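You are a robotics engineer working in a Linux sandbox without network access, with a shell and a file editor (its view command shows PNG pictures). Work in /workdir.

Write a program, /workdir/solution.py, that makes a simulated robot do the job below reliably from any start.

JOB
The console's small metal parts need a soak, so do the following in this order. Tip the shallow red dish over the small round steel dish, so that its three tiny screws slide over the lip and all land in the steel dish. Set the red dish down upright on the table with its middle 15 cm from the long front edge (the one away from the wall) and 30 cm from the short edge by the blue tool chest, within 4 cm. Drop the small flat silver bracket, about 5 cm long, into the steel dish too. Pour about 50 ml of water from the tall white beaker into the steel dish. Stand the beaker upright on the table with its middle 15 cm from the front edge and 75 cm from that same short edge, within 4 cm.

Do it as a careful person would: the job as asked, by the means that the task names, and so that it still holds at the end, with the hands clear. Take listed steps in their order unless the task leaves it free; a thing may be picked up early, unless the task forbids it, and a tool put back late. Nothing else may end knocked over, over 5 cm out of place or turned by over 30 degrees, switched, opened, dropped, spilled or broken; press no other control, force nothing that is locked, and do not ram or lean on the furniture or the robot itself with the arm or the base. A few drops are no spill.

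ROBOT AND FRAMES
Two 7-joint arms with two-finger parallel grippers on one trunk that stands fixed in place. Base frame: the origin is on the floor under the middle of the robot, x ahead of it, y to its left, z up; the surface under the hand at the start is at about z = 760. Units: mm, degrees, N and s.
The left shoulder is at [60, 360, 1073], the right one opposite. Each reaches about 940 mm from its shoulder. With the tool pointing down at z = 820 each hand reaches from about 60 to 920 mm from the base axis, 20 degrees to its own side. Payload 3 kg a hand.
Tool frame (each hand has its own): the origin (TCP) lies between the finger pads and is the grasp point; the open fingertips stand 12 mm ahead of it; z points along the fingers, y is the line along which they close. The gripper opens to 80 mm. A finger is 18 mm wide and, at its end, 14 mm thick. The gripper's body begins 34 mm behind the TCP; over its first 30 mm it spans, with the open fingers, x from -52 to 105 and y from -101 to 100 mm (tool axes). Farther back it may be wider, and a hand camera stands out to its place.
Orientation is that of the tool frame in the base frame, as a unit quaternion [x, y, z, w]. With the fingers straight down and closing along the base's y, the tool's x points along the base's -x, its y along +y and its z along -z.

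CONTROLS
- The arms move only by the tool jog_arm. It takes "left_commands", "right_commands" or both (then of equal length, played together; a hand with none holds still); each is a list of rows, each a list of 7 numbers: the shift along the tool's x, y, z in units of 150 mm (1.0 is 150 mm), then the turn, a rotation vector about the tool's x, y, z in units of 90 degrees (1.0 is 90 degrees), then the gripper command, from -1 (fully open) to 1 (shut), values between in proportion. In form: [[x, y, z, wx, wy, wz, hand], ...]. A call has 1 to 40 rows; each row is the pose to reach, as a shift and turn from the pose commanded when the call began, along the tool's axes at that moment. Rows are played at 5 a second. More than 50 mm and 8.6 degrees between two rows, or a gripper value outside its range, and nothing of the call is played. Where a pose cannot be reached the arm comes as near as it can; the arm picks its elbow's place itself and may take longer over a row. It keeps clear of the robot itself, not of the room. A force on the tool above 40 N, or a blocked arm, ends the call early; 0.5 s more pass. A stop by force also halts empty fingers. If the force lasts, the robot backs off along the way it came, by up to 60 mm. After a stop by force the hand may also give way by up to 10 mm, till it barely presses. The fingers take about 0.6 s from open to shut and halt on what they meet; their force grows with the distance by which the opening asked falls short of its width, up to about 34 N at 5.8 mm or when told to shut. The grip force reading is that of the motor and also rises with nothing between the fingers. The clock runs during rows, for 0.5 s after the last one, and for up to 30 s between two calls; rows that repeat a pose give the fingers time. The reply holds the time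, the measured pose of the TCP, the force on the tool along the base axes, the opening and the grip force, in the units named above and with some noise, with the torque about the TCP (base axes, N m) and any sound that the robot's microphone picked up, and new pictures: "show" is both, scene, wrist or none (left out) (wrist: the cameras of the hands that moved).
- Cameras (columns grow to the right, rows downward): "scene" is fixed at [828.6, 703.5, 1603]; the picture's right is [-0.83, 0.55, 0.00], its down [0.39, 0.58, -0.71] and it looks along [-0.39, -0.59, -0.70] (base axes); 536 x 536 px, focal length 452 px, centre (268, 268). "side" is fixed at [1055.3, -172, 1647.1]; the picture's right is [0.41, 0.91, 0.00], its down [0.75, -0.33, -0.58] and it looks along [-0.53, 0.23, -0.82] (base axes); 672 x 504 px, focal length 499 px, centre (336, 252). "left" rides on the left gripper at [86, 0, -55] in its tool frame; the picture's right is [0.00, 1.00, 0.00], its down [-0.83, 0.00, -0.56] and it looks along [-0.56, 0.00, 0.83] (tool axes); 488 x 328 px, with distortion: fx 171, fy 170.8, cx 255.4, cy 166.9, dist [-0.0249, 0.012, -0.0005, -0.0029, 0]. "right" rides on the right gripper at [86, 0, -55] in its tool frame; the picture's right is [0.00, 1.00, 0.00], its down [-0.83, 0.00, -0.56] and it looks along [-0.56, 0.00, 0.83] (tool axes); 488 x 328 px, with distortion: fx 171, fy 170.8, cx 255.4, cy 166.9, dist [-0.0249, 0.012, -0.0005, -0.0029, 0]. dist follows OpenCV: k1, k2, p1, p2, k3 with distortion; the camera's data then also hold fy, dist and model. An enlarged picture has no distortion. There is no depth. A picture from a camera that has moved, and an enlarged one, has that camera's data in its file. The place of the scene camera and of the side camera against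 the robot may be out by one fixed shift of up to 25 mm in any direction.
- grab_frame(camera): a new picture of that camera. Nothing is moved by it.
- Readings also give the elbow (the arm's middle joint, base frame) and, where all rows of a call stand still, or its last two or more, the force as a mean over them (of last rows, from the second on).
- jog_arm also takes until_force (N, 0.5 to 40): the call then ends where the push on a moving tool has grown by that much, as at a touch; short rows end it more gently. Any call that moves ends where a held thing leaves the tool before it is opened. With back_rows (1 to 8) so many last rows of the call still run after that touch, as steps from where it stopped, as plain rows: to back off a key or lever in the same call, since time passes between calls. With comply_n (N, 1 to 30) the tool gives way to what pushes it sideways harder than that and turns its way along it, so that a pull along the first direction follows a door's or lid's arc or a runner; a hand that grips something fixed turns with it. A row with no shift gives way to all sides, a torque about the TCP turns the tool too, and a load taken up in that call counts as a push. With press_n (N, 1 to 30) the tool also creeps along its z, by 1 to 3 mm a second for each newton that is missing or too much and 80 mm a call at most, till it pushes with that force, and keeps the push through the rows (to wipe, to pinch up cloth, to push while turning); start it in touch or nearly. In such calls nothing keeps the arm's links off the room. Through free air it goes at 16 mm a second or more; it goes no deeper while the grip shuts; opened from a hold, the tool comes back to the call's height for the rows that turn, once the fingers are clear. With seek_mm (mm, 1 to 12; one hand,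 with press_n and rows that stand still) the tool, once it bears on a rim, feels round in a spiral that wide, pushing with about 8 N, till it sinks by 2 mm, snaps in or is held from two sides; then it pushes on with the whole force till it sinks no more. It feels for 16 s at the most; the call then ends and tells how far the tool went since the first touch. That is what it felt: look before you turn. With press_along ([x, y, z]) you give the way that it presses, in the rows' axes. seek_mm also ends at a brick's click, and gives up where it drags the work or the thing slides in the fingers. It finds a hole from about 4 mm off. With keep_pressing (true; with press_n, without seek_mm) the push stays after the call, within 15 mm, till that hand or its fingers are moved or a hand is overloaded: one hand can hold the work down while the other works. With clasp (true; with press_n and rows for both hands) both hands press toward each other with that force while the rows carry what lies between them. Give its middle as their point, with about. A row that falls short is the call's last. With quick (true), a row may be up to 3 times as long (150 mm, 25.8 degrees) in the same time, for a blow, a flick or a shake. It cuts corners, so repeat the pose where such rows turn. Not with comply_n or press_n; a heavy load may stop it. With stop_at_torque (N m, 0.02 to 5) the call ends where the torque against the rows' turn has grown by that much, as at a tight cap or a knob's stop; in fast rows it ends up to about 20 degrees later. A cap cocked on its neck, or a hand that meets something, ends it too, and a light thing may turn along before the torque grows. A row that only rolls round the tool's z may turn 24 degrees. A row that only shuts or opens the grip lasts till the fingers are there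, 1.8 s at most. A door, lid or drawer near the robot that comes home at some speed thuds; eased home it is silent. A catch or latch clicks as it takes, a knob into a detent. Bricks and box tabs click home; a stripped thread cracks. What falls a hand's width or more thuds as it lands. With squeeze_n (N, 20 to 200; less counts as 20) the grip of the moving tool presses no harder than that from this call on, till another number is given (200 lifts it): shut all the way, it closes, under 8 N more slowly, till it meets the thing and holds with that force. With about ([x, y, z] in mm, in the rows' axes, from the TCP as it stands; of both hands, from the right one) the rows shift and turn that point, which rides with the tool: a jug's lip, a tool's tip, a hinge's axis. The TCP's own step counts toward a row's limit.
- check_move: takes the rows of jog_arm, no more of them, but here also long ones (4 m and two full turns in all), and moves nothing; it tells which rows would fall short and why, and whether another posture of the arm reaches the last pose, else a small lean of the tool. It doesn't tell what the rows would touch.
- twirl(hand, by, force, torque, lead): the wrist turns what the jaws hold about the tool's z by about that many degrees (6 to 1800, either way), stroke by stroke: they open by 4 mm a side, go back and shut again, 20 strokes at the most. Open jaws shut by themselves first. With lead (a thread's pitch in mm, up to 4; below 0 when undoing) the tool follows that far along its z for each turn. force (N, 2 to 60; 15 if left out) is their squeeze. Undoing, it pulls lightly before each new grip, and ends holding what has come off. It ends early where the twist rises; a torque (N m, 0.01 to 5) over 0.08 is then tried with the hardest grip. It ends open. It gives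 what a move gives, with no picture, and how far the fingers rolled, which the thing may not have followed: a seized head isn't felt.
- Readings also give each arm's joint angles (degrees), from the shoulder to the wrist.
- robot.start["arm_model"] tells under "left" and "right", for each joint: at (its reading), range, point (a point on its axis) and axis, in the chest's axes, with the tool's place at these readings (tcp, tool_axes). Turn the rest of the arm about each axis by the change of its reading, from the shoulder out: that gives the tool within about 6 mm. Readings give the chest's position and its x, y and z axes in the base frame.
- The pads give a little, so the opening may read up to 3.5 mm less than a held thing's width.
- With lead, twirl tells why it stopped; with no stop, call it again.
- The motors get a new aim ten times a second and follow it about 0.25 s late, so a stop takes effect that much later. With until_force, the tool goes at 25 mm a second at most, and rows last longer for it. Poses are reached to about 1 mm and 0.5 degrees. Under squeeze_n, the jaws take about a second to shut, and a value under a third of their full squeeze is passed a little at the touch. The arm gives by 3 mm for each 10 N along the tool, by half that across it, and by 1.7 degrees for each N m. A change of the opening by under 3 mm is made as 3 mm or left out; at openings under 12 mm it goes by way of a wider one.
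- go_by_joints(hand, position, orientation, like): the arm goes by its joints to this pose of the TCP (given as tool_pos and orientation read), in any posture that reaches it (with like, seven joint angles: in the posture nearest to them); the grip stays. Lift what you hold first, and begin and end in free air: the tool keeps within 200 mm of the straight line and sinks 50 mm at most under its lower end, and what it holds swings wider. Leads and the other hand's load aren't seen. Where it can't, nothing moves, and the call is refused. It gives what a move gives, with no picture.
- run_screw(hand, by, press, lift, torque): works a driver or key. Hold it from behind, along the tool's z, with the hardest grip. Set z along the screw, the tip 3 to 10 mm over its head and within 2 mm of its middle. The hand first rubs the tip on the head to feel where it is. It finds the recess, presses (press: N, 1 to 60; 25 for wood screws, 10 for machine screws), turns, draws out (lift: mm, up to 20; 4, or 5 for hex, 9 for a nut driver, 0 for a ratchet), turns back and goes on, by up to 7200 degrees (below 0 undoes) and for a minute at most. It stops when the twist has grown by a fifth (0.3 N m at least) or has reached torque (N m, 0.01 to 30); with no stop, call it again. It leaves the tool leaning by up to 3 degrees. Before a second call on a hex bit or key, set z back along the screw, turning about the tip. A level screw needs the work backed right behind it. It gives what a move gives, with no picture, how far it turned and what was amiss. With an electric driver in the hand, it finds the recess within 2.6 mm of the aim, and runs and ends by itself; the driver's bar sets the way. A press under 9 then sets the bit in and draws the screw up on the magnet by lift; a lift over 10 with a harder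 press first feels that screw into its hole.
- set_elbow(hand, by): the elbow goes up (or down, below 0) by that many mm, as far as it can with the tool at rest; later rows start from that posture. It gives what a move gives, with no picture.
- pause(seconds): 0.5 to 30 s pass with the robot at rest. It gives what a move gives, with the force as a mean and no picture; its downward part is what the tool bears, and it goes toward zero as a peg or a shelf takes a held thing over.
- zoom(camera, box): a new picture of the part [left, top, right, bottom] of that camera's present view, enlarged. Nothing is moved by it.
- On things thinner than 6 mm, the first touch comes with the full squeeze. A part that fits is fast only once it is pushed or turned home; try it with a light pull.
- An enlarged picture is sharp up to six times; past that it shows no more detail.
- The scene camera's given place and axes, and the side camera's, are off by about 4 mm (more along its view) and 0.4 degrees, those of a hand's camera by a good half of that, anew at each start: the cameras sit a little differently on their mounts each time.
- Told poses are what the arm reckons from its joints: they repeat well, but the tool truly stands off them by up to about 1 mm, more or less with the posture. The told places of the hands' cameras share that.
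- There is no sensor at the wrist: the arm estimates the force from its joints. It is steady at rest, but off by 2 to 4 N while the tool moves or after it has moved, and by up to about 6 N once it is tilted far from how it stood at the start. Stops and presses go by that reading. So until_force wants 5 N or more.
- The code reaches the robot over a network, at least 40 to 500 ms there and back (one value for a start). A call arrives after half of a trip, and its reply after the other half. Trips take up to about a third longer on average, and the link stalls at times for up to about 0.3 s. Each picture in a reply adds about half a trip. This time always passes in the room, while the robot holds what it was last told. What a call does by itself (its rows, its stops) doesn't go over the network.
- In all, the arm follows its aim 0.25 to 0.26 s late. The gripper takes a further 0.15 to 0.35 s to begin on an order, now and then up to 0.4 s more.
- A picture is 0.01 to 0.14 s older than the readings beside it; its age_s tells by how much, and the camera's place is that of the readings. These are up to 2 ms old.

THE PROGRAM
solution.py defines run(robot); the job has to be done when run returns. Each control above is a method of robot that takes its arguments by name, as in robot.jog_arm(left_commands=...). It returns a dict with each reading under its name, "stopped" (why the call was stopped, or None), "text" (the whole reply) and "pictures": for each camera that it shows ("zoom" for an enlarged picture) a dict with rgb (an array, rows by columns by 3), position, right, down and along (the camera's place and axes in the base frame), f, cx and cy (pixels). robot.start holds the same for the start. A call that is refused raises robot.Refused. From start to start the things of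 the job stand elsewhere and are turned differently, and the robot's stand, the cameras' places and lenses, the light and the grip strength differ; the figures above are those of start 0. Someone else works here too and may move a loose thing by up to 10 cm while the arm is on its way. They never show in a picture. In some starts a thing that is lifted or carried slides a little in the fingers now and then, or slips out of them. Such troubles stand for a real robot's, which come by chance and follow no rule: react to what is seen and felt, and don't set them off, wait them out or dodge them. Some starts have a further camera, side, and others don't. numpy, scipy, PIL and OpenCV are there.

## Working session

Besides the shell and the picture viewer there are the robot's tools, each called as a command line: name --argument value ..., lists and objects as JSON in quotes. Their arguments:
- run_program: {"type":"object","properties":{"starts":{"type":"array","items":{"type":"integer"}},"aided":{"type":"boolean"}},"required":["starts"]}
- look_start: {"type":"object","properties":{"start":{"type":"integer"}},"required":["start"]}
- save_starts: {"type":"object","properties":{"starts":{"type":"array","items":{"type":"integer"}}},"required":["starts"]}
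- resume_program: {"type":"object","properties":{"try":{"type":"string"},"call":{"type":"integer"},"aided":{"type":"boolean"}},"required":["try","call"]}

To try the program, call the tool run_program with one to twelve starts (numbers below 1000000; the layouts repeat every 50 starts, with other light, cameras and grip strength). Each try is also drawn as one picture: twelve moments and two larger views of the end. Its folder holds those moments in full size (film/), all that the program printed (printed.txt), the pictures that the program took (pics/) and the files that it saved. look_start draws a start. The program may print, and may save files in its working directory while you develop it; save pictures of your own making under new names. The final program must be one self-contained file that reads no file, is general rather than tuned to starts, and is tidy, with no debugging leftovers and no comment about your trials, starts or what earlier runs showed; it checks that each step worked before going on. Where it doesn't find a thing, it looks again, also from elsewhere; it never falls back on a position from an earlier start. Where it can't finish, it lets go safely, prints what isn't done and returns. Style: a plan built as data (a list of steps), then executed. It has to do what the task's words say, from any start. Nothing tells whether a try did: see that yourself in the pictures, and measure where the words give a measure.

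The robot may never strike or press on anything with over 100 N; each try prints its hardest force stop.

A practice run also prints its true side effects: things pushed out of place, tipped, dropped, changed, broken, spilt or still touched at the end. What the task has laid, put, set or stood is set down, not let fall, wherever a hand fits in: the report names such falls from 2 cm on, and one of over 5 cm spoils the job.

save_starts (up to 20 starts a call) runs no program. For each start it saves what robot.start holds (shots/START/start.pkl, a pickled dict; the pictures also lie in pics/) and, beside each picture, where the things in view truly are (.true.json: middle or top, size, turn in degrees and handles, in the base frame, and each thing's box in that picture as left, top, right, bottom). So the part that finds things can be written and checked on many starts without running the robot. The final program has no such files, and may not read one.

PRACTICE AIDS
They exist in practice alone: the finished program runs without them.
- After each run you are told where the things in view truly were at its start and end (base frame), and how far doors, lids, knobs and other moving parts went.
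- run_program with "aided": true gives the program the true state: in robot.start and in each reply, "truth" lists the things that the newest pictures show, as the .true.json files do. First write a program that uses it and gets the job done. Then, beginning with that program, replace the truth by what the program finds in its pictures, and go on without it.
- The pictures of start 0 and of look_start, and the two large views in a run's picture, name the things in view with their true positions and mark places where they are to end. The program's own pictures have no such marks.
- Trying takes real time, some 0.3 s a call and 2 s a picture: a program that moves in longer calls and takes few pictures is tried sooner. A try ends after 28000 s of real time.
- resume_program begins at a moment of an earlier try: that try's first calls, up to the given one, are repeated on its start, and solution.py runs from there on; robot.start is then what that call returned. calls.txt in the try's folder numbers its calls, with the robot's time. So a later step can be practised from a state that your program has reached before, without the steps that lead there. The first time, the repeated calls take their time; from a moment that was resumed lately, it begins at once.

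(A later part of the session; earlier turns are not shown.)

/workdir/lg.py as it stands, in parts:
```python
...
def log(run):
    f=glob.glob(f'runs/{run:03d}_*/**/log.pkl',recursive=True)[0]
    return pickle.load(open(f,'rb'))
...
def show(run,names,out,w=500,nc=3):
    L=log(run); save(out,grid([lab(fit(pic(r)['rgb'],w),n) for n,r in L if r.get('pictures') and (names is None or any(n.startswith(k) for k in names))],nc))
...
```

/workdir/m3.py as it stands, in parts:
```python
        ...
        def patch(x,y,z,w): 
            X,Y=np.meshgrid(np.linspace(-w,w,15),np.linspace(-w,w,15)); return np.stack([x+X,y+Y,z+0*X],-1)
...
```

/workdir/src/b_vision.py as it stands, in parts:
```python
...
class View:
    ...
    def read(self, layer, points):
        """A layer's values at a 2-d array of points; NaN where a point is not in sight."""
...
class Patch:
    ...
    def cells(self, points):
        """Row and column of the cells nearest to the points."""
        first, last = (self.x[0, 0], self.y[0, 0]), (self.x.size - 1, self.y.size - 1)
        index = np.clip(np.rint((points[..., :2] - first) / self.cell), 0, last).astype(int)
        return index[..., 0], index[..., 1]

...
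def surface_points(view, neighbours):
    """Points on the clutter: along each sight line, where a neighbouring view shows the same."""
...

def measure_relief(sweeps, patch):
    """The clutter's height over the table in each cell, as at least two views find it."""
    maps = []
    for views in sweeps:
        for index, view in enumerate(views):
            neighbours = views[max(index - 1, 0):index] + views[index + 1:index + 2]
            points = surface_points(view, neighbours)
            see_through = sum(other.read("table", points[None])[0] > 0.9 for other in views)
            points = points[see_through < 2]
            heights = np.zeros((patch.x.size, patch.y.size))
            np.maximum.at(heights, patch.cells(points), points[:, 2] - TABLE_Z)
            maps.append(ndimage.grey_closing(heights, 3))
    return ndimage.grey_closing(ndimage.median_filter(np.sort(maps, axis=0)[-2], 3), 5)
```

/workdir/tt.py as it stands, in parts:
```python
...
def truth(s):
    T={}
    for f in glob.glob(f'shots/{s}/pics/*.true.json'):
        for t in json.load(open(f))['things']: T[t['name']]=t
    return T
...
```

```bash
cd /workdir && cat dev/base.py && cat lg.py t1.py t2.py tt.py mont.py
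```

```text
import numpy as np, cv2, pickle, time
from scipy.spatial.transform import Rotation as Rot
DOWN=np.diag([-1.,1,-1])
def rot(axis,deg):
    a={'x':(1,0,0),'y':(0,1,0),'z':(0,0,1)}[axis] if isinstance(axis,str) else axis
    a=np.array(a,float); return Rot.from_rotvec(a/np.linalg.norm(a)*np.radians(deg)).as_matrix()
class Arm:
    def __init__(s,robot,side):
        s.r=robot; s.side=side; s.take(robot.start); s.g=1-s.opening/40 if s.last[side+'_grasp_force']<5 else 1
    def take(s,rep):
        s.last=rep
        s.p=np.array(rep[s.side+'_tool_pos']); s.R=Rot.from_quat(rep[s.side+'_orientation']).as_matrix()
        s.opening=rep[s.side+'_opening']; s.F=np.array(rep[s.side+'_force']); return rep
    def say(s,tag=''):
        r=s.last;k=s.side+'_'
        print(tag,'t',r['time_s'],r[k+'tool_pos'],'F',r[k+'force'],'T',r[k+'torque'],'op',r[k+'opening'],r[k+'grasp_force'],'q',r[k+'joint angles'],r['stopped'])
    def rows(s,poses,step=35,turn=7):
        out=[];p,R=s.p,s.R
        for q,S in poses:
            q=np.array(q,float); w=Rot.from_matrix(R.T@S).as_rotvec()
            n=max(1,int(np.ceil(max(np.linalg.norm(q-p)/step,np.degrees(np.linalg.norm(w))/turn))))
            out+=[(p+(q-p)*k/n,R@Rot.from_rotvec(w*k/n).as_matrix()) for k in range(1,n+1)]
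            p,R=q,S
        return out
    def play(s,ps,**kw):
        for i in range(0,len(ps),40):
            rows=[[*(s.R.T@(p-s.p)/150),*(Rot.from_matrix(s.R.T@R).as_rotvec()/(np.pi/2)),float(np.clip(s.g,-1,1))] for p,R in ps[i:i+40]]
            rep=s.take(s.r.jog_arm(**{s.side+'_commands':[[float(v) for v in r] for r in rows]},**kw))
            if rep['stopped']: print('STOP',rep['stopped']); break
        return rep
    def go(s,p,R=None,step=35,turn=7,**kw):
        return s.play(s.rows([(p,s.R if R is None else R)],step,turn),**kw)
    def grip(s,mm,n=3,**kw):
        s.g=1-mm/40
        return s.take(s.r.jog_arm(**{s.side+'_commands':[[0,0,0,0,0,0,s.g]]*n},**kw))
LOG=[]
def keep(name,rep):
    LOG.append((name,rep)); pickle.dump(LOG,open('log.pkl','wb'))
    return rep
def proj(c,P):
    d=np.asarray(P,float)-c['position']; z=d@c['along']; x=d@c['right']/z; y=d@c['down']/z
    if c.get('dist') is not None:
        k1,k2,p1,p2,k3=c['dist']; r=x*x+y*y; a=1+r*(k1+r*(k2+r*k3))
        x,y=x*a+2*p1*x*y+p2*(r+2*x*x),y*a+p1*(r+2*y*y)+2*p2*x*y
    return np.stack([c['cx']+c['f']*x,c['cy']+c.get('fy',c['f'])*y],-1)
def truth(rep): return {t['name']:t for t in rep.get('truth',[])}
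def zoomat(robot,cam,c,P,mm,name):
    u=proj(c,P); h=mm*c['f']/((np.array(P)-c['position'])@c['along']); H,W=c['rgb'].shape[:2]
    box=[int(max(0,u[0]-h)),int(max(0,u[1]-h)),int(min(W,u[0]+h)),int(min(H,u[1]+h))]
    try: return keep(name,robot.zoom(camera=cam,box=box))
    except robot.Refused as e: print('refused',name,box,e)
CAMP=np.array([86.,0,-55]); CAMA=np.array([-.5637,0,.826])
def lookpose(target,dist,yaw,pitch=0):
    S=rot('z',yaw)@DOWN@rot('y',pitch)
    return np.array(target)-S@(CAMA*dist+CAMP),S
import pickle,glob,cv2,numpy as np
from mont import grid,save
def log(run):
    f=glob.glob(f'runs/{run:03d}_*/**/log.pkl',recursive=True)[0]
    return pickle.load(open(f,'rb'))
def pic(rep): return list(rep['pictures'].values())[0]
def fit(im,w): k=w/max(im.shape[:2]); return cv2.resize(im,None,fx=k,fy=k,interpolation=cv2.INTER_CUBIC if k>1 else cv2.INTER_AREA)
def lab(im,t):
    im=np.ascontiguousarray(im).copy(); cv2.putText(im,t,(4,16),0,.5,(0,0,0),3); cv2.putText(im,t,(4,16),0,.5,(255,255,0),1); return im
def show(run,names,out,w=500,nc=3):
    L=log(run); save(out,grid([lab(fit(pic(r)['rgb'],w),n) for n,r in L if r.get('pictures') and (names is None or any(n.startswith(k) for k in names))],nc))
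def logs(run):
    out={}
    for f in glob.glob(f'runs/{run:03d}_*/log.pkl'): out[int(f.split('start')[1].split('/')[0].split('_')[0])]=dict(pickle.load(open(f,'rb')))
    return dict(sorted(out.items()))
from lg import *
import time
exec(open('src/a_geom.py').read()+open('src/b_vision.py').read())
def truth(rep): return {t['name']:t for t in rep.get('truth',[])}
def tool(rep,s):
    T=shift(*rep[s+'_tool_pos']); T[:3,:3]=Rotation.from_quat(rep[s+'_orientation']).as_matrix(); return T
def hv(c):
    M=np.array([c['right'],c['down'],c['along']]); Mt=np.array([[0,1,0],[-.826,0,-.5637],[-.5637,0,.826]])
    T=np.eye(4); T[:3,:3]=M.T@Mt; T[:3,3]=c['position']-T[:3,:3]@[85.5,0,-55]; return View(c,T,80)
NAMES={RED_DISH:'screw dish',STEEL_DISH:'steel rinse dish',BEAKER:'water beaker',BRACKET:'drive bracket'}
np.set_printoptions(precision=1,suppress=True)
if __name__=='__main__':
  D=logs(6); ims=[]
  for s,d in D.items():
    t0=time.time()
    T=truth(d['start']); V=[hv(pic(d[k])) for k in('sur_r','sur_l')]
    tb=find_table(V); print(s,'table',tb[:2,3]-(np.array(T['work table']['centre'][:2])-[520,870]),round(tb[1,0],3),'%.2f %.2f'%(find_edge(V,0,(-450,450))[0],find_edge(V[:1],90,(-700,-350))[0]),end=' ')
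    P=Patch(*WORKSPACE,2.5); al=(moved(inv(tb),P.points(760))[...,:2]>30).all(-1)
    for th,n in NAMES.items():
        f=spot_plate if th is BRACKET else spot_vessel
        sc,p=f(V,P,al,th); tp=T[n]['centre'][:2]
        s2,p2=f(V,P,al&(norm(P.points(0)[...,:2]-tp,axis=-1)>50),th)
        print('|',th.name[:5],'%.2f/%.2f'%(sc,s2),p[:2,3]-tp,end=' ')
    v=hv(pic(d['br'])); P=Patch.about(p,55,.5); sc,p=spot_plate([v],P,1,BRACKET,np.arange(0,180,2)); print('%.2f'%sc,p[:2,3]-tp,(np.degrees(np.arctan2(p[1,0],p[0,0]))-T[n]['yaw']+90)%180-90,round(time.time()-t0,1))
    v=hv(pic(d['beB'])); q,ok=fit_rim(v,BEAKER,shift(*T['water beaker']['centre'][:2],890)); l=water_level(v,BEAKER,q); print('    ',ok,l,BEAKER.volume(l),BEAKER.brim_tilt(BEAKER.volume(l)),BEAKER.brim_tilt(BEAKER.volume(l)-50))
    R=Relief(tb); V+=[hv(pic(d[k])) for k in('fbr','fred')]+[hv(d['start']['pictures'][k]) for k in('left','right')]
    for v in V: R.carve(v)
    if s in (1,8,13):
        ims.append(lab(fit(cv2.applyColorMap(np.uint8((R.heights()[30:,40:290]-760)*1.27),cv2.COLORMAP_TURBO)[...,::-1],750),str(s)))
        im=V[3].camera['rgb'].copy(); im[V[3].layers['table']>0]//=np.uint8([3,1,1]); ims.append(fit(im,720))
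  save('v/a.png',grid(ims,2))
from t1 import *
D=logs(8); ims=[]
def draw(H,s):
    im=cv2.resize(cv2.applyColorMap(np.uint8(H*1.27),cv2.COLORMAP_TURBO)[...,::-1],None,fx=4,fy=4,interpolation=0).copy()
    for i in range(2,H.shape[0],5):
        for j in range(5,H.shape[1],7):
            if H[i,j]>0: cv2.putText(im,str(int(H[i,j])),(j*4-8,i*4+4),0,.33,(255,255,255),1)
    return lab(im,str(s))
for s,d in D.items():
    T=truth(d['start']); S=[[hv(pic(d[k])) for k in d if k[0]==h] for h in 'rl']; V=S[0]+S[1]
    f=np.array(T['work table']['centre'][:2])-[520,870]
    t0=time.time();P=Patch(f+(150,100),f+(650,1100),5); H=measure_relief(S,P); print(time.time()-t0)
    ims.append(draw(H,s))
save('v/a.png',grid(ims,2))
import json,glob,pickle,os,sys
def truth(s):
    T={}
    for f in glob.glob(f'shots/{s}/pics/*.true.json'):
        for t in json.load(open(f))['things']: T[t['name']]=t
    return T
if __name__=='__main__':
  names=set()
  for s in sorted(map(int,os.listdir('shots'))):
    T=truth(s); names|=set(T)
    d=pickle.load(open(f'shots/{s}/start.pkl','rb'))
    o=f'{s:2d} '
    for n in ['work table','screw dish','steel rinse dish','drive bracket','water beaker']:
        t=T.get(n)
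        o+= f"| {n.split()[-2][:5]} {[int(v) for v in t['centre']]} {int(t['yaw'])} " if t else '| none'
    print(o,list(d['pictures'])[3:],d['left_tool_pos'],d['right_tool_pos'],d['chest position'])
  print(names)
import pickle,sys,cv2,numpy as np
def load(s): return pickle.load(open(f'shots/{s}/start.pkl','rb'))
def grid(ims,nc):
    h=max(i.shape[0] for i in ims); w=max(i.shape[1] for i in ims)
    nr=(len(ims)+nc-1)//nc
    o=np.zeros((nr*h,nc*w,3),np.uint8)
    for k,i in enumerate(ims): o[k//nc*h:k//nc*h+i.shape[0],k%nc*w:k%nc*w+i.shape[1]]=i
    return o
def save(n,im): cv2.imwrite(n,im[...,::-1])
if __name__=='__main__':
    d=load(0)
    for c in d['pictures']:
        im=d['pictures'][c]['rgb']; k=3 if c in('left','right') else 2
        save(f'v/s0_{c}.png',cv2.resize(im,None,fx=k,fy=k,interpolation=cv2.INTER_CUBIC))
    save('v/scenes.png',grid([load(s)['pictures']['scene']['rgb'] for s in range(1,10)],3))
    save('v/sides.png',grid([load(s)['pictures']['side']['rgb'] for s in range(1,10)],3))
    save('v/rights.png',grid([load(s)['pictures']['right']['rgb'] for s in range(1,13)],3))
```

```bash
cd /workdir && ls runs && cat dev/e2.py dev/e3.py && cat runs/005*/printed.txt | cut -c1-260 | head -60
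```

```text
003_start0
004_start0
005_start0
006_start0
006_start1
006_start13
006_start2
006_start4
006_start8
007_start37
008_start13
008_start24
008_start36
def run(robot):
    T=truth(robot.start); L=Arm(robot,'left'); R=Arm(robot,'right'); pics=robot.start['pictures']
    P={k:np.array(T[n]['centre']) for k,n in dict(red='screw dish',steel='steel rinse dish',br='drive bracket',be='water beaker').items()}
    def snap(n,mm=90,at=None):
        r=keep('r_'+n,robot.grab_frame(camera='right'))
        z=zoomat(robot,'side',pics['side'],R.p if at is None else at,mm,'side_'+n)
        z=zoomat(robot,'scene',pics['scene'],R.p if at is None else at,mm,'scene_'+n)
        R.say(n); print('   ',[ (k,v['centre'],v['tilt'],v['yaw']) for k,v in {**truth(r),**truth(z)}.items() if 'screw' in k or 'steel' in k])
    lean=18
    G=rot('x',-lean)@DOWN
    tcp=np.array([P['red'][0],P['red'][1]+40.5,780])
    R.g=1-16/40
    R.go(tcp-G[:,2]*100,G); R.go(tcp-G[:,2]*25,G,step=20);R.go(tcp-G[:,2]*25,G)
    R.go(tcp,G,step=5,until_force=6); snap('down')
    R.grip(0,4); snap('shut')
    R.go(R.p+[0,0,15],step=4);R.go(R.p+[0,10,60],step=15); snap('lift')
    flare=25
    G0=rot('x',-flare)@DOWN
    lip=G0.T@np.array([0,-81,0])
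    def pose(tilt,at,yaw=20):
        S=rot('z',yaw)@rot('x',tilt)@G0
        return at-S@lip,S
    at=np.array([*P['steel'][:2],0])+rot('z',20)@[0,8,0]
    R.go(R.p+[0,0,50]);R.go(*pose(10,at+[0,0,880]))
    R.go(*pose(30,at+[0,0,815])); last=30
    for t in (60,80,90,100,110):
        R.play([pose(a,at+[0,0,815]) for a in np.arange(last+2.5,t+1,2.5)]); last=t
        snap(f't{t}',100,at+[0,0,820])
    R.play([pose(a,at+[0,0,815+(110-a)*.5]) for a in np.arange(105,-1,-5)])
    snap('back',100,at+[0,0,820])
def run(robot):
    T=truth(robot.start); L=Arm(robot,'left'); R=Arm(robot,'right'); pics=robot.start['pictures']
    P={k:np.array(T[n]['centre']) for k,n in dict(red='screw dish',steel='steel rinse dish',br='drive bracket',be='water beaker').items()}
    def snap(n,mm=90,at=None,all=True):
        r=keep('l_'+n,robot.grab_frame(camera='left'))
        if all:
            zoomat(robot,'left',r['pictures']['left'],L.p+L.R@ctr,55,'lz_'+n)
            zoomat(robot,'side',pics['side'],L.p if at is None else at,mm,'side_'+n)
        L.say(n); print('   ',[ (k,v) for k,v in truth(r).items() if 'beaker' in k], 'tooltilt',np.degrees(np.arccos(-L.R[2,2])), [l for l in L.last['text'].split('\n') if not l.startswith(('left','right','chest','time'))])
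    top=np.array([*P['be'][:2],890])
    def level(n,top):
        for yaw in (0,70):
            L.go(*lookpose(top+[0,0,-20],150,yaw,12)); L.go(*lookpose(top+[0,0,-20],150,yaw,12))
            keep(f'{n}{yaw}',robot.zoom(camera='left',box=[175,87,335,247]))
    R.go([450,-400,1100])
    level('lev0_',top)
    yaw=60; flare=1.7
    G0=rot('x',-flare)@DOWN     # grip at +y of beaker
    G=rot('z',yaw)@G0
    off=np.array([0,46,-24.])
    tcp=top+rot('z',yaw)@off
    ctr=G0.T@-off
    lip=G0.T@(np.array([47.5,0,0])-off)
    L.g=1-30/40
    L.go(tcp+[0,0,70],G);L.go(tcp+[0,0,45],G); L.go(tcp,G,step=10)
    L.grip(0,4); snap('shut')
    L.go(L.p+[0,0,15],step=4);L.go(L.p+[0,0,40],step=10); snap('lift')
    def pose(tilt,at,yaw=75):
        S=rot('z',yaw)@rot('y',tilt)@G0
        return at-S@lip,S
    at=np.array([*P['steel'][:2],0])+rot('z',75)@[-18,0,0]
    def h(t): return max(760+10+130*np.cos(np.radians(t+1.7)),795+8+26/np.tan(np.radians(max(t,15)+1.7)))
    L.go(L.p+[-30,-200,0],step=20); L.go(*pose(0,at+[0,0,945]),step=20); snap('over')
    L.go(*pose(20,at+[0,0,925]),turn=3); L.go(*pose(40,at+[0,0,h(40)]),turn=3); last=40
    for t in (50,56,60,62,64,66,68,70,72):
        L.play([pose(a,at+[0,0,h(a)]) for a in np.arange(last+.5,t+.1,.5)]); last=t
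        snap(f't{t}',80,at+[0,0,810])
    robot.pause(seconds=3); snap('wait',80,at+[0,0,810])
    L.play([pose(a,at+[0,0,h(a)]) for a in np.arange(t-2,39,-2)])
    L.go(*pose(20,at+[0,0,925]),turn=3); L.go(*pose(0,at+[0,0,945]),turn=3)
    top=np.array([460,180,890]); tcp=top+rot('z',yaw)@off
    L.go(tcp+[0,0,55],G,step=20); snap('back',80,at+[0,0,790])
    L.go(tcp+[0,0,12],G,step=10);L.go(tcp+[0,0,-5],G,step=3,until_force=6); snap('set',all=False)
    L.grip(30); L.go(L.p+[0,0,70],step=15)
    level('lev1_',top)
    for pitch in (0,25):
        L.go(*lookpose(P['steel'],200,0,pitch)); keep(f'steel{pitch}',robot.zoom(camera='left',box=[205,117,305,217]))
shut t 15.2 [409.3, 472.0, 866.5] F [-1.2, 0.5, 0.6] T [-0.14, -0.29, 0.17] op 4.8 34.2 q [-11.5, -5.5, -6.6, 163.1, 2.5, 21.1, 39.4] None
    [('water beaker', {'name': 'water beaker', 'centre': [447.0, 449.0, 825.0], 'size': [96.0, 94.0, 130.0], 'yaw': -137.0, 'tilt': 0, 'foot_top_z': [760.0, 890.0]})] tooltilt 2.049972141316999 []
lift t 18.4 [408.6, 472.5, 921.2] F [-0.8, -0.2, -4.9] T [0.19, 0.08, -0.06] op 4.8 33.9 q [-12.9, -16.1, -5.8, 162.1, -0.5, 33.1, 41.8] None
    [('water beaker', {'name': 'water beaker', 'centre': [446.0, 450.0, 879.0], 'size': [96.0, 94.0, 130.0], 'yaw': -137.0, 'tilt': 1, 'foot_top_z': [813.0, 945.0]})] tooltilt 1.6408411907235314 []
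over t 25.6 [453.3, -41.2, 920.6] F [-0.6, 0.7, -3.7] T [-0.08, 0.27, 0.13] op 4.8 34.1 q [59.1, 13.9, -13.4, 125.4, 3.6, 39.5, 118.6] None
    [('water beaker', {'name': 'water beaker', 'centre': [495.0, -53.0, 879.0], 'size': [96.0, 94.0, 130.0], 'yaw': -122.0, 'tilt': 1, 'foot_top_z': [813.0, 945.0]})] tooltilt 1.811171068937534 []
t50 t 34.5 [452.1, -43.3, 871.6] F [-1.3, -0.3, -4.6] T [-0.03, -0.02, 0.07] op 4.8 33.2 q [32.5, 20.1, 5.2, 129.1, 85.0, 42.7, 40.1] None
    [('water beaker', {'name': 'water beaker', 'centre': [486.0, -85.0, 845.0], 'size': [96.0, 94.0, 130.0], 'yaw': -130.0, 'tilt': 50, 'foot_top_z': [758.0, 932.0]})] tooltilt 50.202233655543836 []
t56 t 37.9 [452.2, -41.5, 865.7] F [-1.4, -0.6, -3.5] T [0.01, 0.01, -0.07] op 4.8 34.0 q [30.0, 22.0, 5.5, 128.9, 89.0, 48.1, 34.9] None
    [('water beaker', {'name': 'water beaker', 'centre': [485.0, -86.0, 842.0], 'size': [96.0, 94.0, 130.0], 'yaw': -133.0, 'tilt': 56, 'foot_top_z': [756.0, 927.0]})] tooltilt 55.746387512361174 []
t60 t 40.5 [452.1, -40.1, 860.6] F [-0.5, 1.2, -3.2] T [-0.15, 0.03, -0.13] op 4.8 33.6 q [28.0, 23.8, 5.7, 128.6, 91.2, 52.9, 31.6] None
    [('water beaker', {'name': 'water beaker', 'centre': [485.0, -86.0, 839.0], 'size': [96.0, 94.0, 130.0], 'yaw': -136.0, 'tilt': 60, 'foot_top_z': [756.0, 923.0]})] tooltilt 60.40776986510153 []
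t62 t 42.4 [452.5, -37.8, 858.2] F [-1.1, 0.6, -3.3] T [-0.07, 0.07, -0.1] op 4.8 34.3 q [27.1, 24.5, 5.7, 128.7, 92.2, 54.5, 29.6] None
    [('water beaker', {'name': 'water beaker', 'centre': [485.0, -84.0, 838.0], 'size': [96.0, 94.0, 130.0], 'yaw': -138.0, 'tilt': 62, 'foot_top_z': [755.0, 921.0]})] tooltilt 62.035444917355896 []
t64 t 44.2 [452.7, -37.8, 856.2] F [-1.0, 0.7, -2.7] T [-0.02, 0.07, -0.16] op 4.8 34.2 q [26.4, 25.3, 5.8, 128.4, 92.9, 56.2, 28.7] None
    [('water beaker', {'name': 'water beaker', 'centre': [485.0, -85.0, 837.0], 'size': [96.0, 94.0, 130.0], 'yaw': -139.0, 'tilt': 63, 'foot_top_z': [755.0, 919.0]})] tooltilt 63.71748956008367 []
t66 t 46.0 [453.7, -35.9, 852.9] F [-1.9, 0.3, -3.0] T [-0.13, -0.04, 0.11] op 4.8 33.9 q [25.2, 26.6, 5.8, 128.1, 93.6, 58.9, 27.0] None
    [('water beaker', {'name': 'water beaker', 'centre': [486.0, -84.0, 836.0], 'size': [96.0, 94.0, 130.0], 'yaw': -142.0, 'tilt': 66, 'foot_top_z': [755.0, 916.0]})] tooltilt 66.21557119038219 []
t68 t 47.8 [453.8, -34.9, 850.5] F [-1.3, 0.2, -2.6] T [-0.17, -0.05, -0.12] op 4.8 34.6 q [24.4, 27.5, 5.9, 128.0, 94.3, 60.8, 25.5] None
    [('water beaker', {'name': 'water beaker', 'centre': [486.0, -83.0, 834.0], 'size': [96.0, 94.0, 130.0], 'yaw': -144.0, 'tilt': 68, 'foot_top_z': [755.0, 914.0]})] tooltilt 67.96823900546846 []
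t70 t 49.7 [453.3, -35.1, 847.7] F [-2.6, 0.5, -2.1] T [-0.11, -0.14, 0.09] op 4.8 34.1 q [23.7, 28.7, 6.1, 127.6, 94.7, 62.6, 24.6] None
    [('water beaker', {'name': 'water beaker', 'centre': [485.0, -84.0, 833.0], 'size': [96.0, 94.0, 130.0], 'yaw': -146.0, 'tilt': 70, 'foot_top_z': [754.0, 911.0]})] tooltilt 69.80468650900423 []
t72 t 51.5 [454.4, -32.0, 848.7] F [-1.1, 0.7, -1.9] T [-0.29, -0.05, -0.08] op 4.8 33.8 q [22.5, 29.3, 6.2, 127.7, 95.5, 65.2, 23.4] None
    [('water beaker', {'name': 'water beaker', 'centre': [486.0, -81.0, 835.0], 'size': [96.0, 94.0, 130.0], 'yaw': -149.0, 'tilt': 72, 'foot_top_z': [759.0, 912.0]})] tooltilt 72.28508090739771 []
wait t 51.5 [454.4, -32.0, 848.7] F [-1.1, 0.7, -1.9] T [-0.29, -0.05, -0.08] op 4.8 33.8 q [22.5, 29.3, 6.2, 127.7, 95.5, 65.2, 23.4] None
    [('water beaker', {'name': 'water beaker', 'centre': [486.0, -81.0, 836.0], 'size': [96.0, 94.0, 130.0], 'yaw': -149.0, 'tilt': 72, 'foot_top_z': [759.0, 912.0]})] tooltilt 72.28508090739771 []
back t 66.9 [421.4, 202.6, 921.3] F [-0.8, 0.0, -1.5] T [0.14, 0.02, -0.01] op 4.6 34.3 q [45.7, -12.4, -23.7, 157.5, -9.2, 32.6, 90.2] None
    [('water beaker', {'name': 'water beaker', 'centre': [459.0, 181.0, 879.0], 'size': [96.0, 94.0, 130.0], 'yaw': -137.0, 'tilt': 1, 'foot_top_z': [813.0, 946.0]})] tooltilt 1.559121029003203 []
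STOP stopped in row 6 (left hand): the force on the tool changed by as much as was asked; the commanded pose now lies on the row's line, as far along as the tool got
set t 70.7 [420.5, 202.8, 867.4] F [-2.9, -1.2, -1.6] T [0.21, -0.23, -0.07] op 4.8 34.0 q [47.3, -2.2, -24.3, 158.7, -2.4, 21.5, 85.4] stopped in row 6 (left hand): the force on the tool changed by as much as was asked; the commanded pose now lies on the row'
    [('water beaker', {'name': 'water beaker', 'centre': [458.0, 181.0, 826.0], 'size': [96.0, 94.0, 130.0], 'yaw': -137.0, 'tilt': 1, 'foot_top_z': [760.0, 891.0]})] tooltilt 1.8124020892309796 ["stopped in row 6 (left hand): the force on the tool changed by 
```

View /workdir/start0/pics/000_side.png

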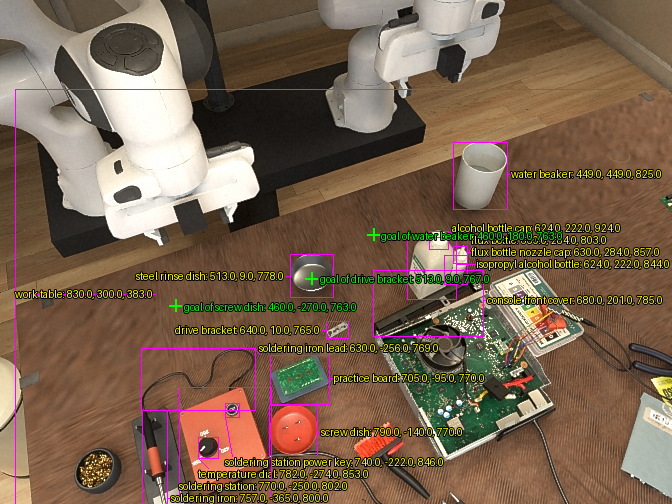

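```bash
cd /workdir && python -c "
from tt import *
import numpy as np
for s in range(40):
    T=truth(s); c=np.array(T['work table']['centre'][:2])-[520,870]
    o='%2d corner %s '%(s,c.astype(int))
    for n in ['screw dish','steel rinse dish','drive bracket','water beaker']:
        t=T.get(n); o+='| %s %s'%(n.split()[-2][:5],[int(v) for v in t['centre'][:2]]) if t else '| none'
        if t and 'bracket' in n: o+=' %d'%t['yaw']
    print(o)
for n,t in truth(0).items(): print(n,{k:v for k,v in t.items() if k not in('name','box')})
"
```

```text
 0 corner [ 310 -570] | screw [790, -140]| rinse [513, 9]| drive [640, 10] -82| water [449, 449]
 1 corner [ 260 -570] | screw [740, -140]| rinse [416, -113]| drive [537, 66] -129| water [371, 91]
 2 corner [ 260 -570] | screw [740, -140]| rinse [439, -37]| drive [631, -8] -34| water [369, 123]
 3 corner [ 310 -620] | screw [790, -190]| rinse [498, -122]| drive [603, 24] -162| water [430, 433]
 4 corner [ 260 -620] | screw [740, -190]| rinse [392, -146]| drive [608, -58] 51| water [396, 420]
 5 corner [ 260 -570] | screw [740, -140]| rinse [407, -46]| drive [587, -22] -77| water [415, 198]
 6 corner [ 260 -570] | screw [740, -140]| rinse [402, 22]| drive [660, -1] 3| water [477, 453]
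 7 corner [ 260 -520] | screw [740, -90]| rinse [445, 53]| drive [586, 31] -89| water [449, 514]
 8 corner [ 260 -520] | screw [740, -90]| rinse [448, -33]| drive [638, 92] 9| water [456, 430]
 9 corner [ 260 -620] | screw [740, -190]| rinse [387, -135]| drive [577, -21] -159| water [323, 273]
10 corner [ 310 -620] | screw [790, -190]| rinse [540, -52]| drive [650, -53] -166| water [381, 134]
11 corner [ 260 -520] | screw [740, -90]| rinse [386, -33]| drive [619, 50] 59| water [453, 351]
12 corner [ 260 -570] | screw [740, -140]| rinse [418, 26]| drive [588, -18] -53| water [324, 399]
13 corner [ 360 -670] | screw [840, -240]| rinse [502, -210]| drive [730, -78] 94| water [416, 429]
14 corner [ 260 -570] | screw [740, -140]| rinse [523, -26]| drive [531, 80] 139| water [391, 465]
15 corner [ 260 -620] | screw [740, -190]| rinse [389, -155]| drive [531, -27] 64| water [425, 194]
16 corner [ 310 -570] | screw [790, -140]| rinse [581, -50]| drive [664, 18] -66| water [444, 395]
17 corner [ 310 -570] | screw [790, -140]| rinse [578, -64]| drive [653, 35] 70| water [495, 271]
18 corner [ 260 -570] | screw [740, -140]| rinse [451, -37]| drive [566, -25] 67| water [381, 196]
19 corner [ 260 -570] | screw [740, -140]| rinse [421, -93]| drive [641, -11] 129| water [436, 370]
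20 corner [ 260 -570] | screw [740, -140]| rinse [373, -63]| drive [618, 9] -17| water [471, 493]
21 corner [ 310 -620] | screw [790, -190]| rinse [487, -28]| drive [653, -32] 180| water [601, 365]
22 corner [ 260 -570] | screw [740, -140]| rinse [419, 8]| drive [574, -2] 176| water [542, 434]
23 corner [ 210 -570] | screw [690, -140]| rinse [395, -53]| drive [496, 26] -39| water [412, 197]
24 corner [ 210 -570] | screw [690, -140]| rinse [300, -86]| drive [521, 32] 9| water [345, 454]
25 corner [ 210 -520] | screw [690, -90]| rinse [345, -15]| drive [586, 30] 177| water [371, 496]
26 corner [ 210 -520] | screw [690, -90]| rinse [371, 86]| drive [552, 87] 125| water [285, 514]
27 corner [ 260 -520] | screw [740, -90]| rinse [386, 5]| drive [595, 59] 130| water [452, 285]
28 corner [ 260 -620] | screw [740, -190]| rinse [413, -127]| drive [548, 50] 15| water [381, 137]
29 corner [ 360 -570] | screw [840, -140]| rinse [482, -29]| drive [685, 32] 81| water [418, 317]
30 corner [ 310 -620] | screw [790, -190]| rinse [436, -154]| drive [673, -58] 118| water [478, 469]
31 corner [ 260 -570] | screw [740, -140]| rinse [350, -70]| drive [590, 4] 147| water [457, 458]
32 corner [ 260 -620] | screw [740, -190]| rinse [391, -21]| drive [602, -21] 159| water [452, 187]
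33 corner [ 260 -570] | screw [740, -140]| rinse [525, -53]| drive [567, 67] 91| water [330, 316]
34 corner [ 210 -570] | screw [690, -140]| rinse [330, -23]| drive [554, -1] -11| water [383, 353]
35 corner [ 260 -570] | screw [740, -140]| rinse [540, -16]| drive [656, 15] -16| water [486, 383]
36 corner [ 310 -570] | screw [790, -140]| rinse [556, -66]| drive [674, 5] -165| water [554, 81]
37 corner [ 210 -520] | screw [690, -90]| rinse [440, 44]| drive [542, 48] 156| water [269, 350]
38 corner [ 310 -570] | screw [790, -140]| rinse [514, 33]| drive [665, 5] 156| water [417, 415]
39 corner [ 210 -570] | screw [690, -140]| rinse [459, -30]| drive [519, 91] 63| water [478, 518]
screw dish {'centre': [790.0, -140.0, 770.0], 'size': [84.0, 82.0, 19.0], 'yaw': -90.0, 'tilt': 0, 'foot_top_z': [760.0, 779.0]}
steel rinse dish {'centre': [513.0, 9.0, 778.0], 'size': [90.0, 88.0, 35.0], 'yaw': -165.0, 'tilt': 0, 'foot_top_z': [760.0, 795.0]}
work table {'centre': [830.0, 300.0, 383.0], 'size': [1750.0, 1030.0, 767.0], 'yaw': -90.0, 'tilt': 0, 'foot_top_z': [0.0, 767.0]}
drive bracket {'centre': [640.0, 10.0, 765.0], 'size': [44.0, 14.0, 10.0], 'yaw': -82.0, 'tilt': 0, 'foot_top_z': [760.0, 770.0]}
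water beaker {'centre': [449.0, 449.0, 825.0], 'size': [96.0, 94.0, 130.0], 'yaw': -136.0, 'tilt': 0, 'foot_top_z': [760.0, 890.0]}
alcohol bottle cap {'centre': [624.0, 222.0, 924.0], 'size': [32.0, 32.0, 16.0], 'yaw': -89.0, 'tilt': 0, 'foot_top_z': [916.0, 932.0]}
soldering station power key {'centre': [740.0, -222.0, 846.0], 'handles': [[740.0, -222.0, 847.0]], 'moves': 'slides', 'axis': [0.0, 0.0, -1.0], 'now': -0.0, 'shut_open': [0.0, 2.0]}
flux bottle nozzle cap {'centre': [630.0, 284.0, 857.0], 'size': [27.0, 27.0, 39.0], 'yaw': -90.0, 'tilt': 0, 'foot_top_z': [838.0, 877.0]}
soldering iron lead {'centre': [630.0, -256.0, 769.0], 'corners': [[698.0, -218.0, 800.0], [614.0, -167.0, 762.0], [605.0, -348.0, 764.0], [662.0, -365.0, 798.0]], 'top_z': 800.0}
temperature dial {'centre': [782.0, -274.0, 853.0], 'handles': [[782.0, -274.0, 855.0]], 'moves': 'turns', 'axis': [0.0, 0.0, -1.0], 'pivot': [782.0, -274.0, 850.0], 'now': -120.0, 'shut_open': [-120.0, 120.0]}
isopropyl alcohol bottle {'centre': [624.0, 222.0, 844.0], 'size': [62.0, 62.0, 169.0], 'yaw': -89.0, 'tilt': 0, 'foot_top_z': [760.0, 929.0]}
practice board {'centre': [705.0, -95.0, 770.0], 'size': [96.0, 64.0, 20.0], 'yaw': -90.0, 'tilt': 0, 'foot_top_z': [760.0, 780.0]}
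soldering station {'centre': [770.0, -250.0, 802.0], 'size': [110.0, 125.0, 84.0], 'yaw': -90.0, 'tilt': 0, 'foot_top_z': [760.0, 844.0]}
flux bottle {'centre': [630.0, 284.0, 803.0], 'size': [35.0, 35.0, 86.0], 'yaw': -90.0, 'tilt': 0, 'foot_top_z': [760.0, 846.0]}
soldering iron {'centre': [757.0, -365.0, 800.0], 'size': [190.0, 21.0, 21.0], 'yaw': 0.0, 'tilt': 1, 'foot_top_z': [788.0, 811.0]}
console front cover {'centre': [680.0, 201.0, 785.0], 'size': [257.0, 60.0, 50.0], 'yaw': -90.0, 'tilt': 0, 'foot_top_z': [760.0, 810.0]}
```

```bash
cd /workdir && head -c 2500 runs/007*/printed.txt; echo; cat dev/e5.py | head -40; python -c "
from lg import *
print([n for n,r in log(3)])
show(3,['br'],'v/a.png',450,3)"
```

```text
def run(robot):
    L=Arm(robot,'left'); R=Arm(robot,'right')
    R.go([450,-480,1120],DOWN,step=45); L.go([470,380,1120],DOWN,step=45)
    why={}
    def ok(A,ps):
        rows=[[*map(float,A.R.T@(np.array(p)-A.p)/150),*map(float,Rot.from_matrix(A.R.T@S).as_rotvec()/(np.pi/2)),-1] for p,S in ps]
        try: t=robot.check_move(**{A.side+'_commands':rows})['text']
        except robot.Refused as e: t='refused: (: '+str(e)
        if 'every row' in t: return ' . '
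        k=t.split('(')[1].split(':')[1].split(';')[0]
        return '%2s'%t.split('(row ')[-1].split(':')[0][:2]+why.setdefault(k,chr(97+len(why)))
    yaws=range(-210,121,30); out=open('o.txt','w')
    def pr(*a): print(*a,file=out)
    pr(' '*22,' '.join('%3d'%(y/10) for y in yaws))
    for b in ((269,350),(285,514),(323,273),(369,123),(601,365)):
        top=np.array([*b,890.])
        for sg in (1,-1):
            o=[]
            for y in yaws:
                G=rot('z',y)@DOWN; tcp=top+rot('z',y)@[0,46*sg,-24]
                o.append(ok(L,[(L.p,rot('z',y/2)@DOWN),(L.p,G),(tcp+[0,0,70],G),(tcp,G)]))
            pr('grasp %-12s %3d'%(b,sg),' '.join(o))
        pr('look  %-12s    '%(b,),' '.join(ok(L,[(L.p,rot('z',y/2)@DOWN),lookpose(top,170,y,5)]) for y in yaws))
    for st in ((300,-86),(371,86),(502,-210),(581,-50),(389,-155),(514,33)):
        at=np.array([*st,0.])
        for sg in (1,-1):
            o=[]
            for y in yaws:
                lip=DOWN.T@np.array([48,-46*sg,24.])
                def pose(t,z):
                    S=rot('z',y)@rot('y',t)@DOWN; return at+[0,0,z]+rot('z',y)@[-12,0,0]-S@lip,S
                o.append(ok(L,[(L.p,rot('z',y/2)@DOWN),([450,250,930],rot('z',y)@DOWN),pose(0,945),pose(25,910),pose(50,860),pose(68,825)]))
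            pr('pour  %-12s %3d'%(st,sg),' '.join(o))
    yaws=range(-60,91,15); pr(' '*22,' '.join('%3d'%(y) for y in yaws))
    for st in ((300,-86),(371,86),(502,-210),(581,-50),(389,-155),(514,33)):
        at=np.array([*st,0.]); o=[]
        G0=rot('x',-22)@DOWN; lip=G0.T@np.array([0,-82,0])
        for y in yaws:
            def pose(t,z):
                S=rot('z',y)@rot('x',t)@G0; return at+[0,0,z]+rot('z',y)@[0,10,0]-S@lip,S
['scene_red', 'scene_br', 'scene_be', 'scene_steel', 'scene_hand', 'r_red', 'rz_red', 'r_br', 'rz_br', 'r_steel', 'rz_steel', 'l_be0', 'lz_be0', 'l_be1', 'lz_be1', 'l_be2', 'lz_be2']Traceback (most recent call last):
  File "<string>", line 4, in <module>
    show(3,['br'],'v/a.png',450,3)
    ~~~~^^^^^^^^^^^^^^^^^^^^^^^^^^
  File "/workdir/lg.py", line 11, in show
    L=log(run); save(out,grid([lab(fit(pic(r)['rgb'],w),n) for n,r in L if r.get('pictures') and (names is None or any(n.startswith(k) for k in names))],nc))
                         ~~~~^^^^^^^^^^^^^^^^^^^^^^^^^^^^^^^^^^^^^^^^^^^^^^^^^^^^^^^^^^^^^^^^^^^^^^^^^^^^^^^^^^^^^^^^^^^^^^^^^^^^^^^^^^^^^^^^^^^^^^^^^^^^^^^
  File "/workdir/mont.py", line 4, in grid
    h=max(i.shape[0] for i in ims); w=max(i.shape[1] for i in ims)
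ValueError: max() iterable argument is empty
```

View /workdir/v/a.png

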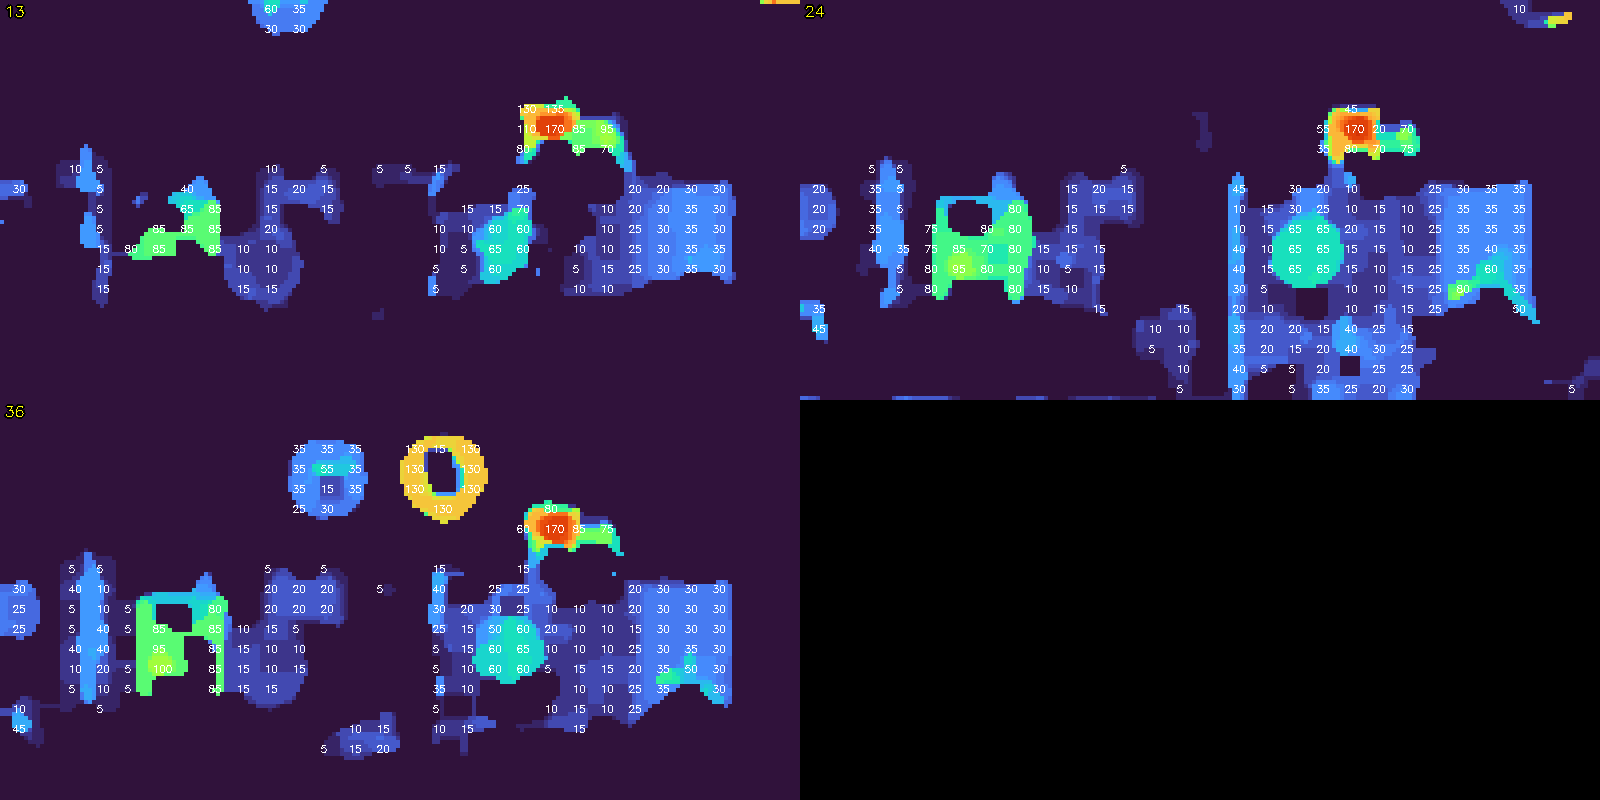

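```bash
cd /workdir && tail -n 8 runs/007*/o.txt | cut -c1-400; python -c "
from lg import *
show(3,['r_br','rz_br','r_red','rz_red','rz_steel','lz_be0'],'v/a.png',480,3)"
```

```text
tip   (581, -50)        5i  .   .   .   .   .   .   .   .   5g  5g
tip   (389, -155)       5i  .   .   .   .   .   .   .   .   .   . 
tip   (514, 33)         5h  5i  .   .   .   .   .   .   .   .   5g
set   (360, -220)       .   .   .   .   .   .   .   .   .   .   2c
set   (360, -370)       .   .   .   .   .   .   .   2b  2c  2c  2b
set   (510, -370)       .   .   .   .   .   .   .   .   .   .   . 
set   (510, -220)       .   .   .   .   .   .   .   .   .   .   . 
{' joint 2, 4 at its end ': 'a', " the arm would meet the robot's body": 'b', ' joint 4 at its end ': 'c', ' joint 4, 7 at its end ': 'd', ' joint 2, 7 at its end ': 'e', ' joint 7 at its end ': 'f', ' the arm is stretched': 'g', ' joint 2, 5 at its end ': 'h', ' joint 5 at its end ': 'i', ' joint 6, 7 at its end ': 'j'}
```

View /workdir/v/a.png

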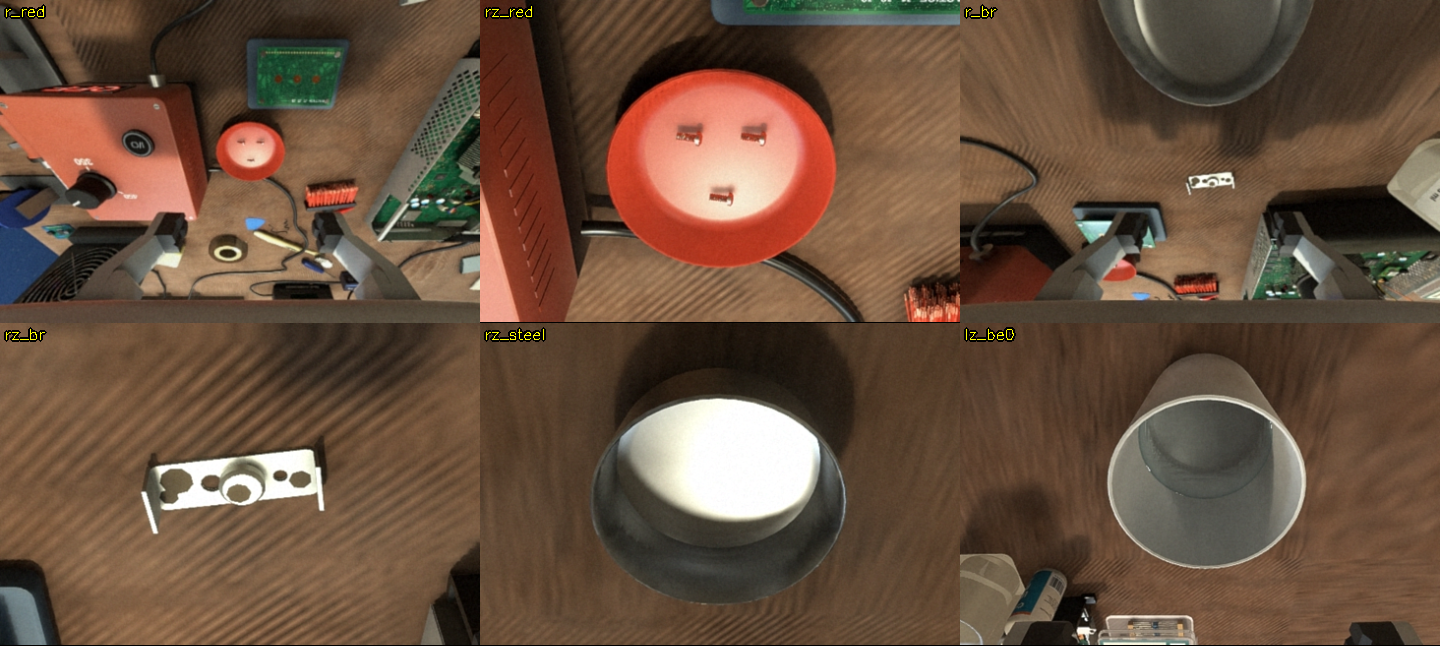

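```bash
cd /workdir && python - <<'E'
s=open('src/b_vision.py').read()
i=s.index('def measure_relief')
s=s[:i]+'''def measure_relief(sweeps, patch):
    """The clutter's height over the table in each cell, as at least two views find it.

    Plain things give no height. They are taken to rise until the table shows past them.
    """
    maps = []
    for views in sweeps:
        for index, view in enumerate(views):
            neighbours = views[max(index - 1, 0):index] + views[index + 1:index + 2]
            points = surface_points(view, neighbours)
            see_through = sum(other.read("table", points[None])[0] > 0.9 for other in views)
            points = points[see_through < 2]
            heights = np.zeros((patch.x.size, patch.y.size))
            np.maximum.at(heights, patch.cells(points), points[:, 2] - TABLE_Z)
            maps.append(ndimage.grey_closing(heights, 3))
    measured = ndimage.grey_closing(ndimage.median_filter(np.sort(maps, axis=0)[-2], 3), 5)
    solid, assumed = ndimage.minimum_filter(measured, 3) < 10, 0
    for rise in range(0, 55, 5):
        table = np.array([view.read("table", patch.points(TABLE_Z + rise))
                          for views in sweeps for view in views])
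        solid &= ((table > 0.9).sum(axis=0) == 0) & (np.isfinite(table).sum(axis=0) > 1)
        assumed += 5 * solid
    return np.maximum(measured, ndimage.grey_opening(ndimage.median_filter(assumed, 3), 4))
'''
open('src/b_vision.py','w').write(s)
E
python t2.py
```

```text
4.219357013702393
4.0143210887908936
4.055541276931763
```

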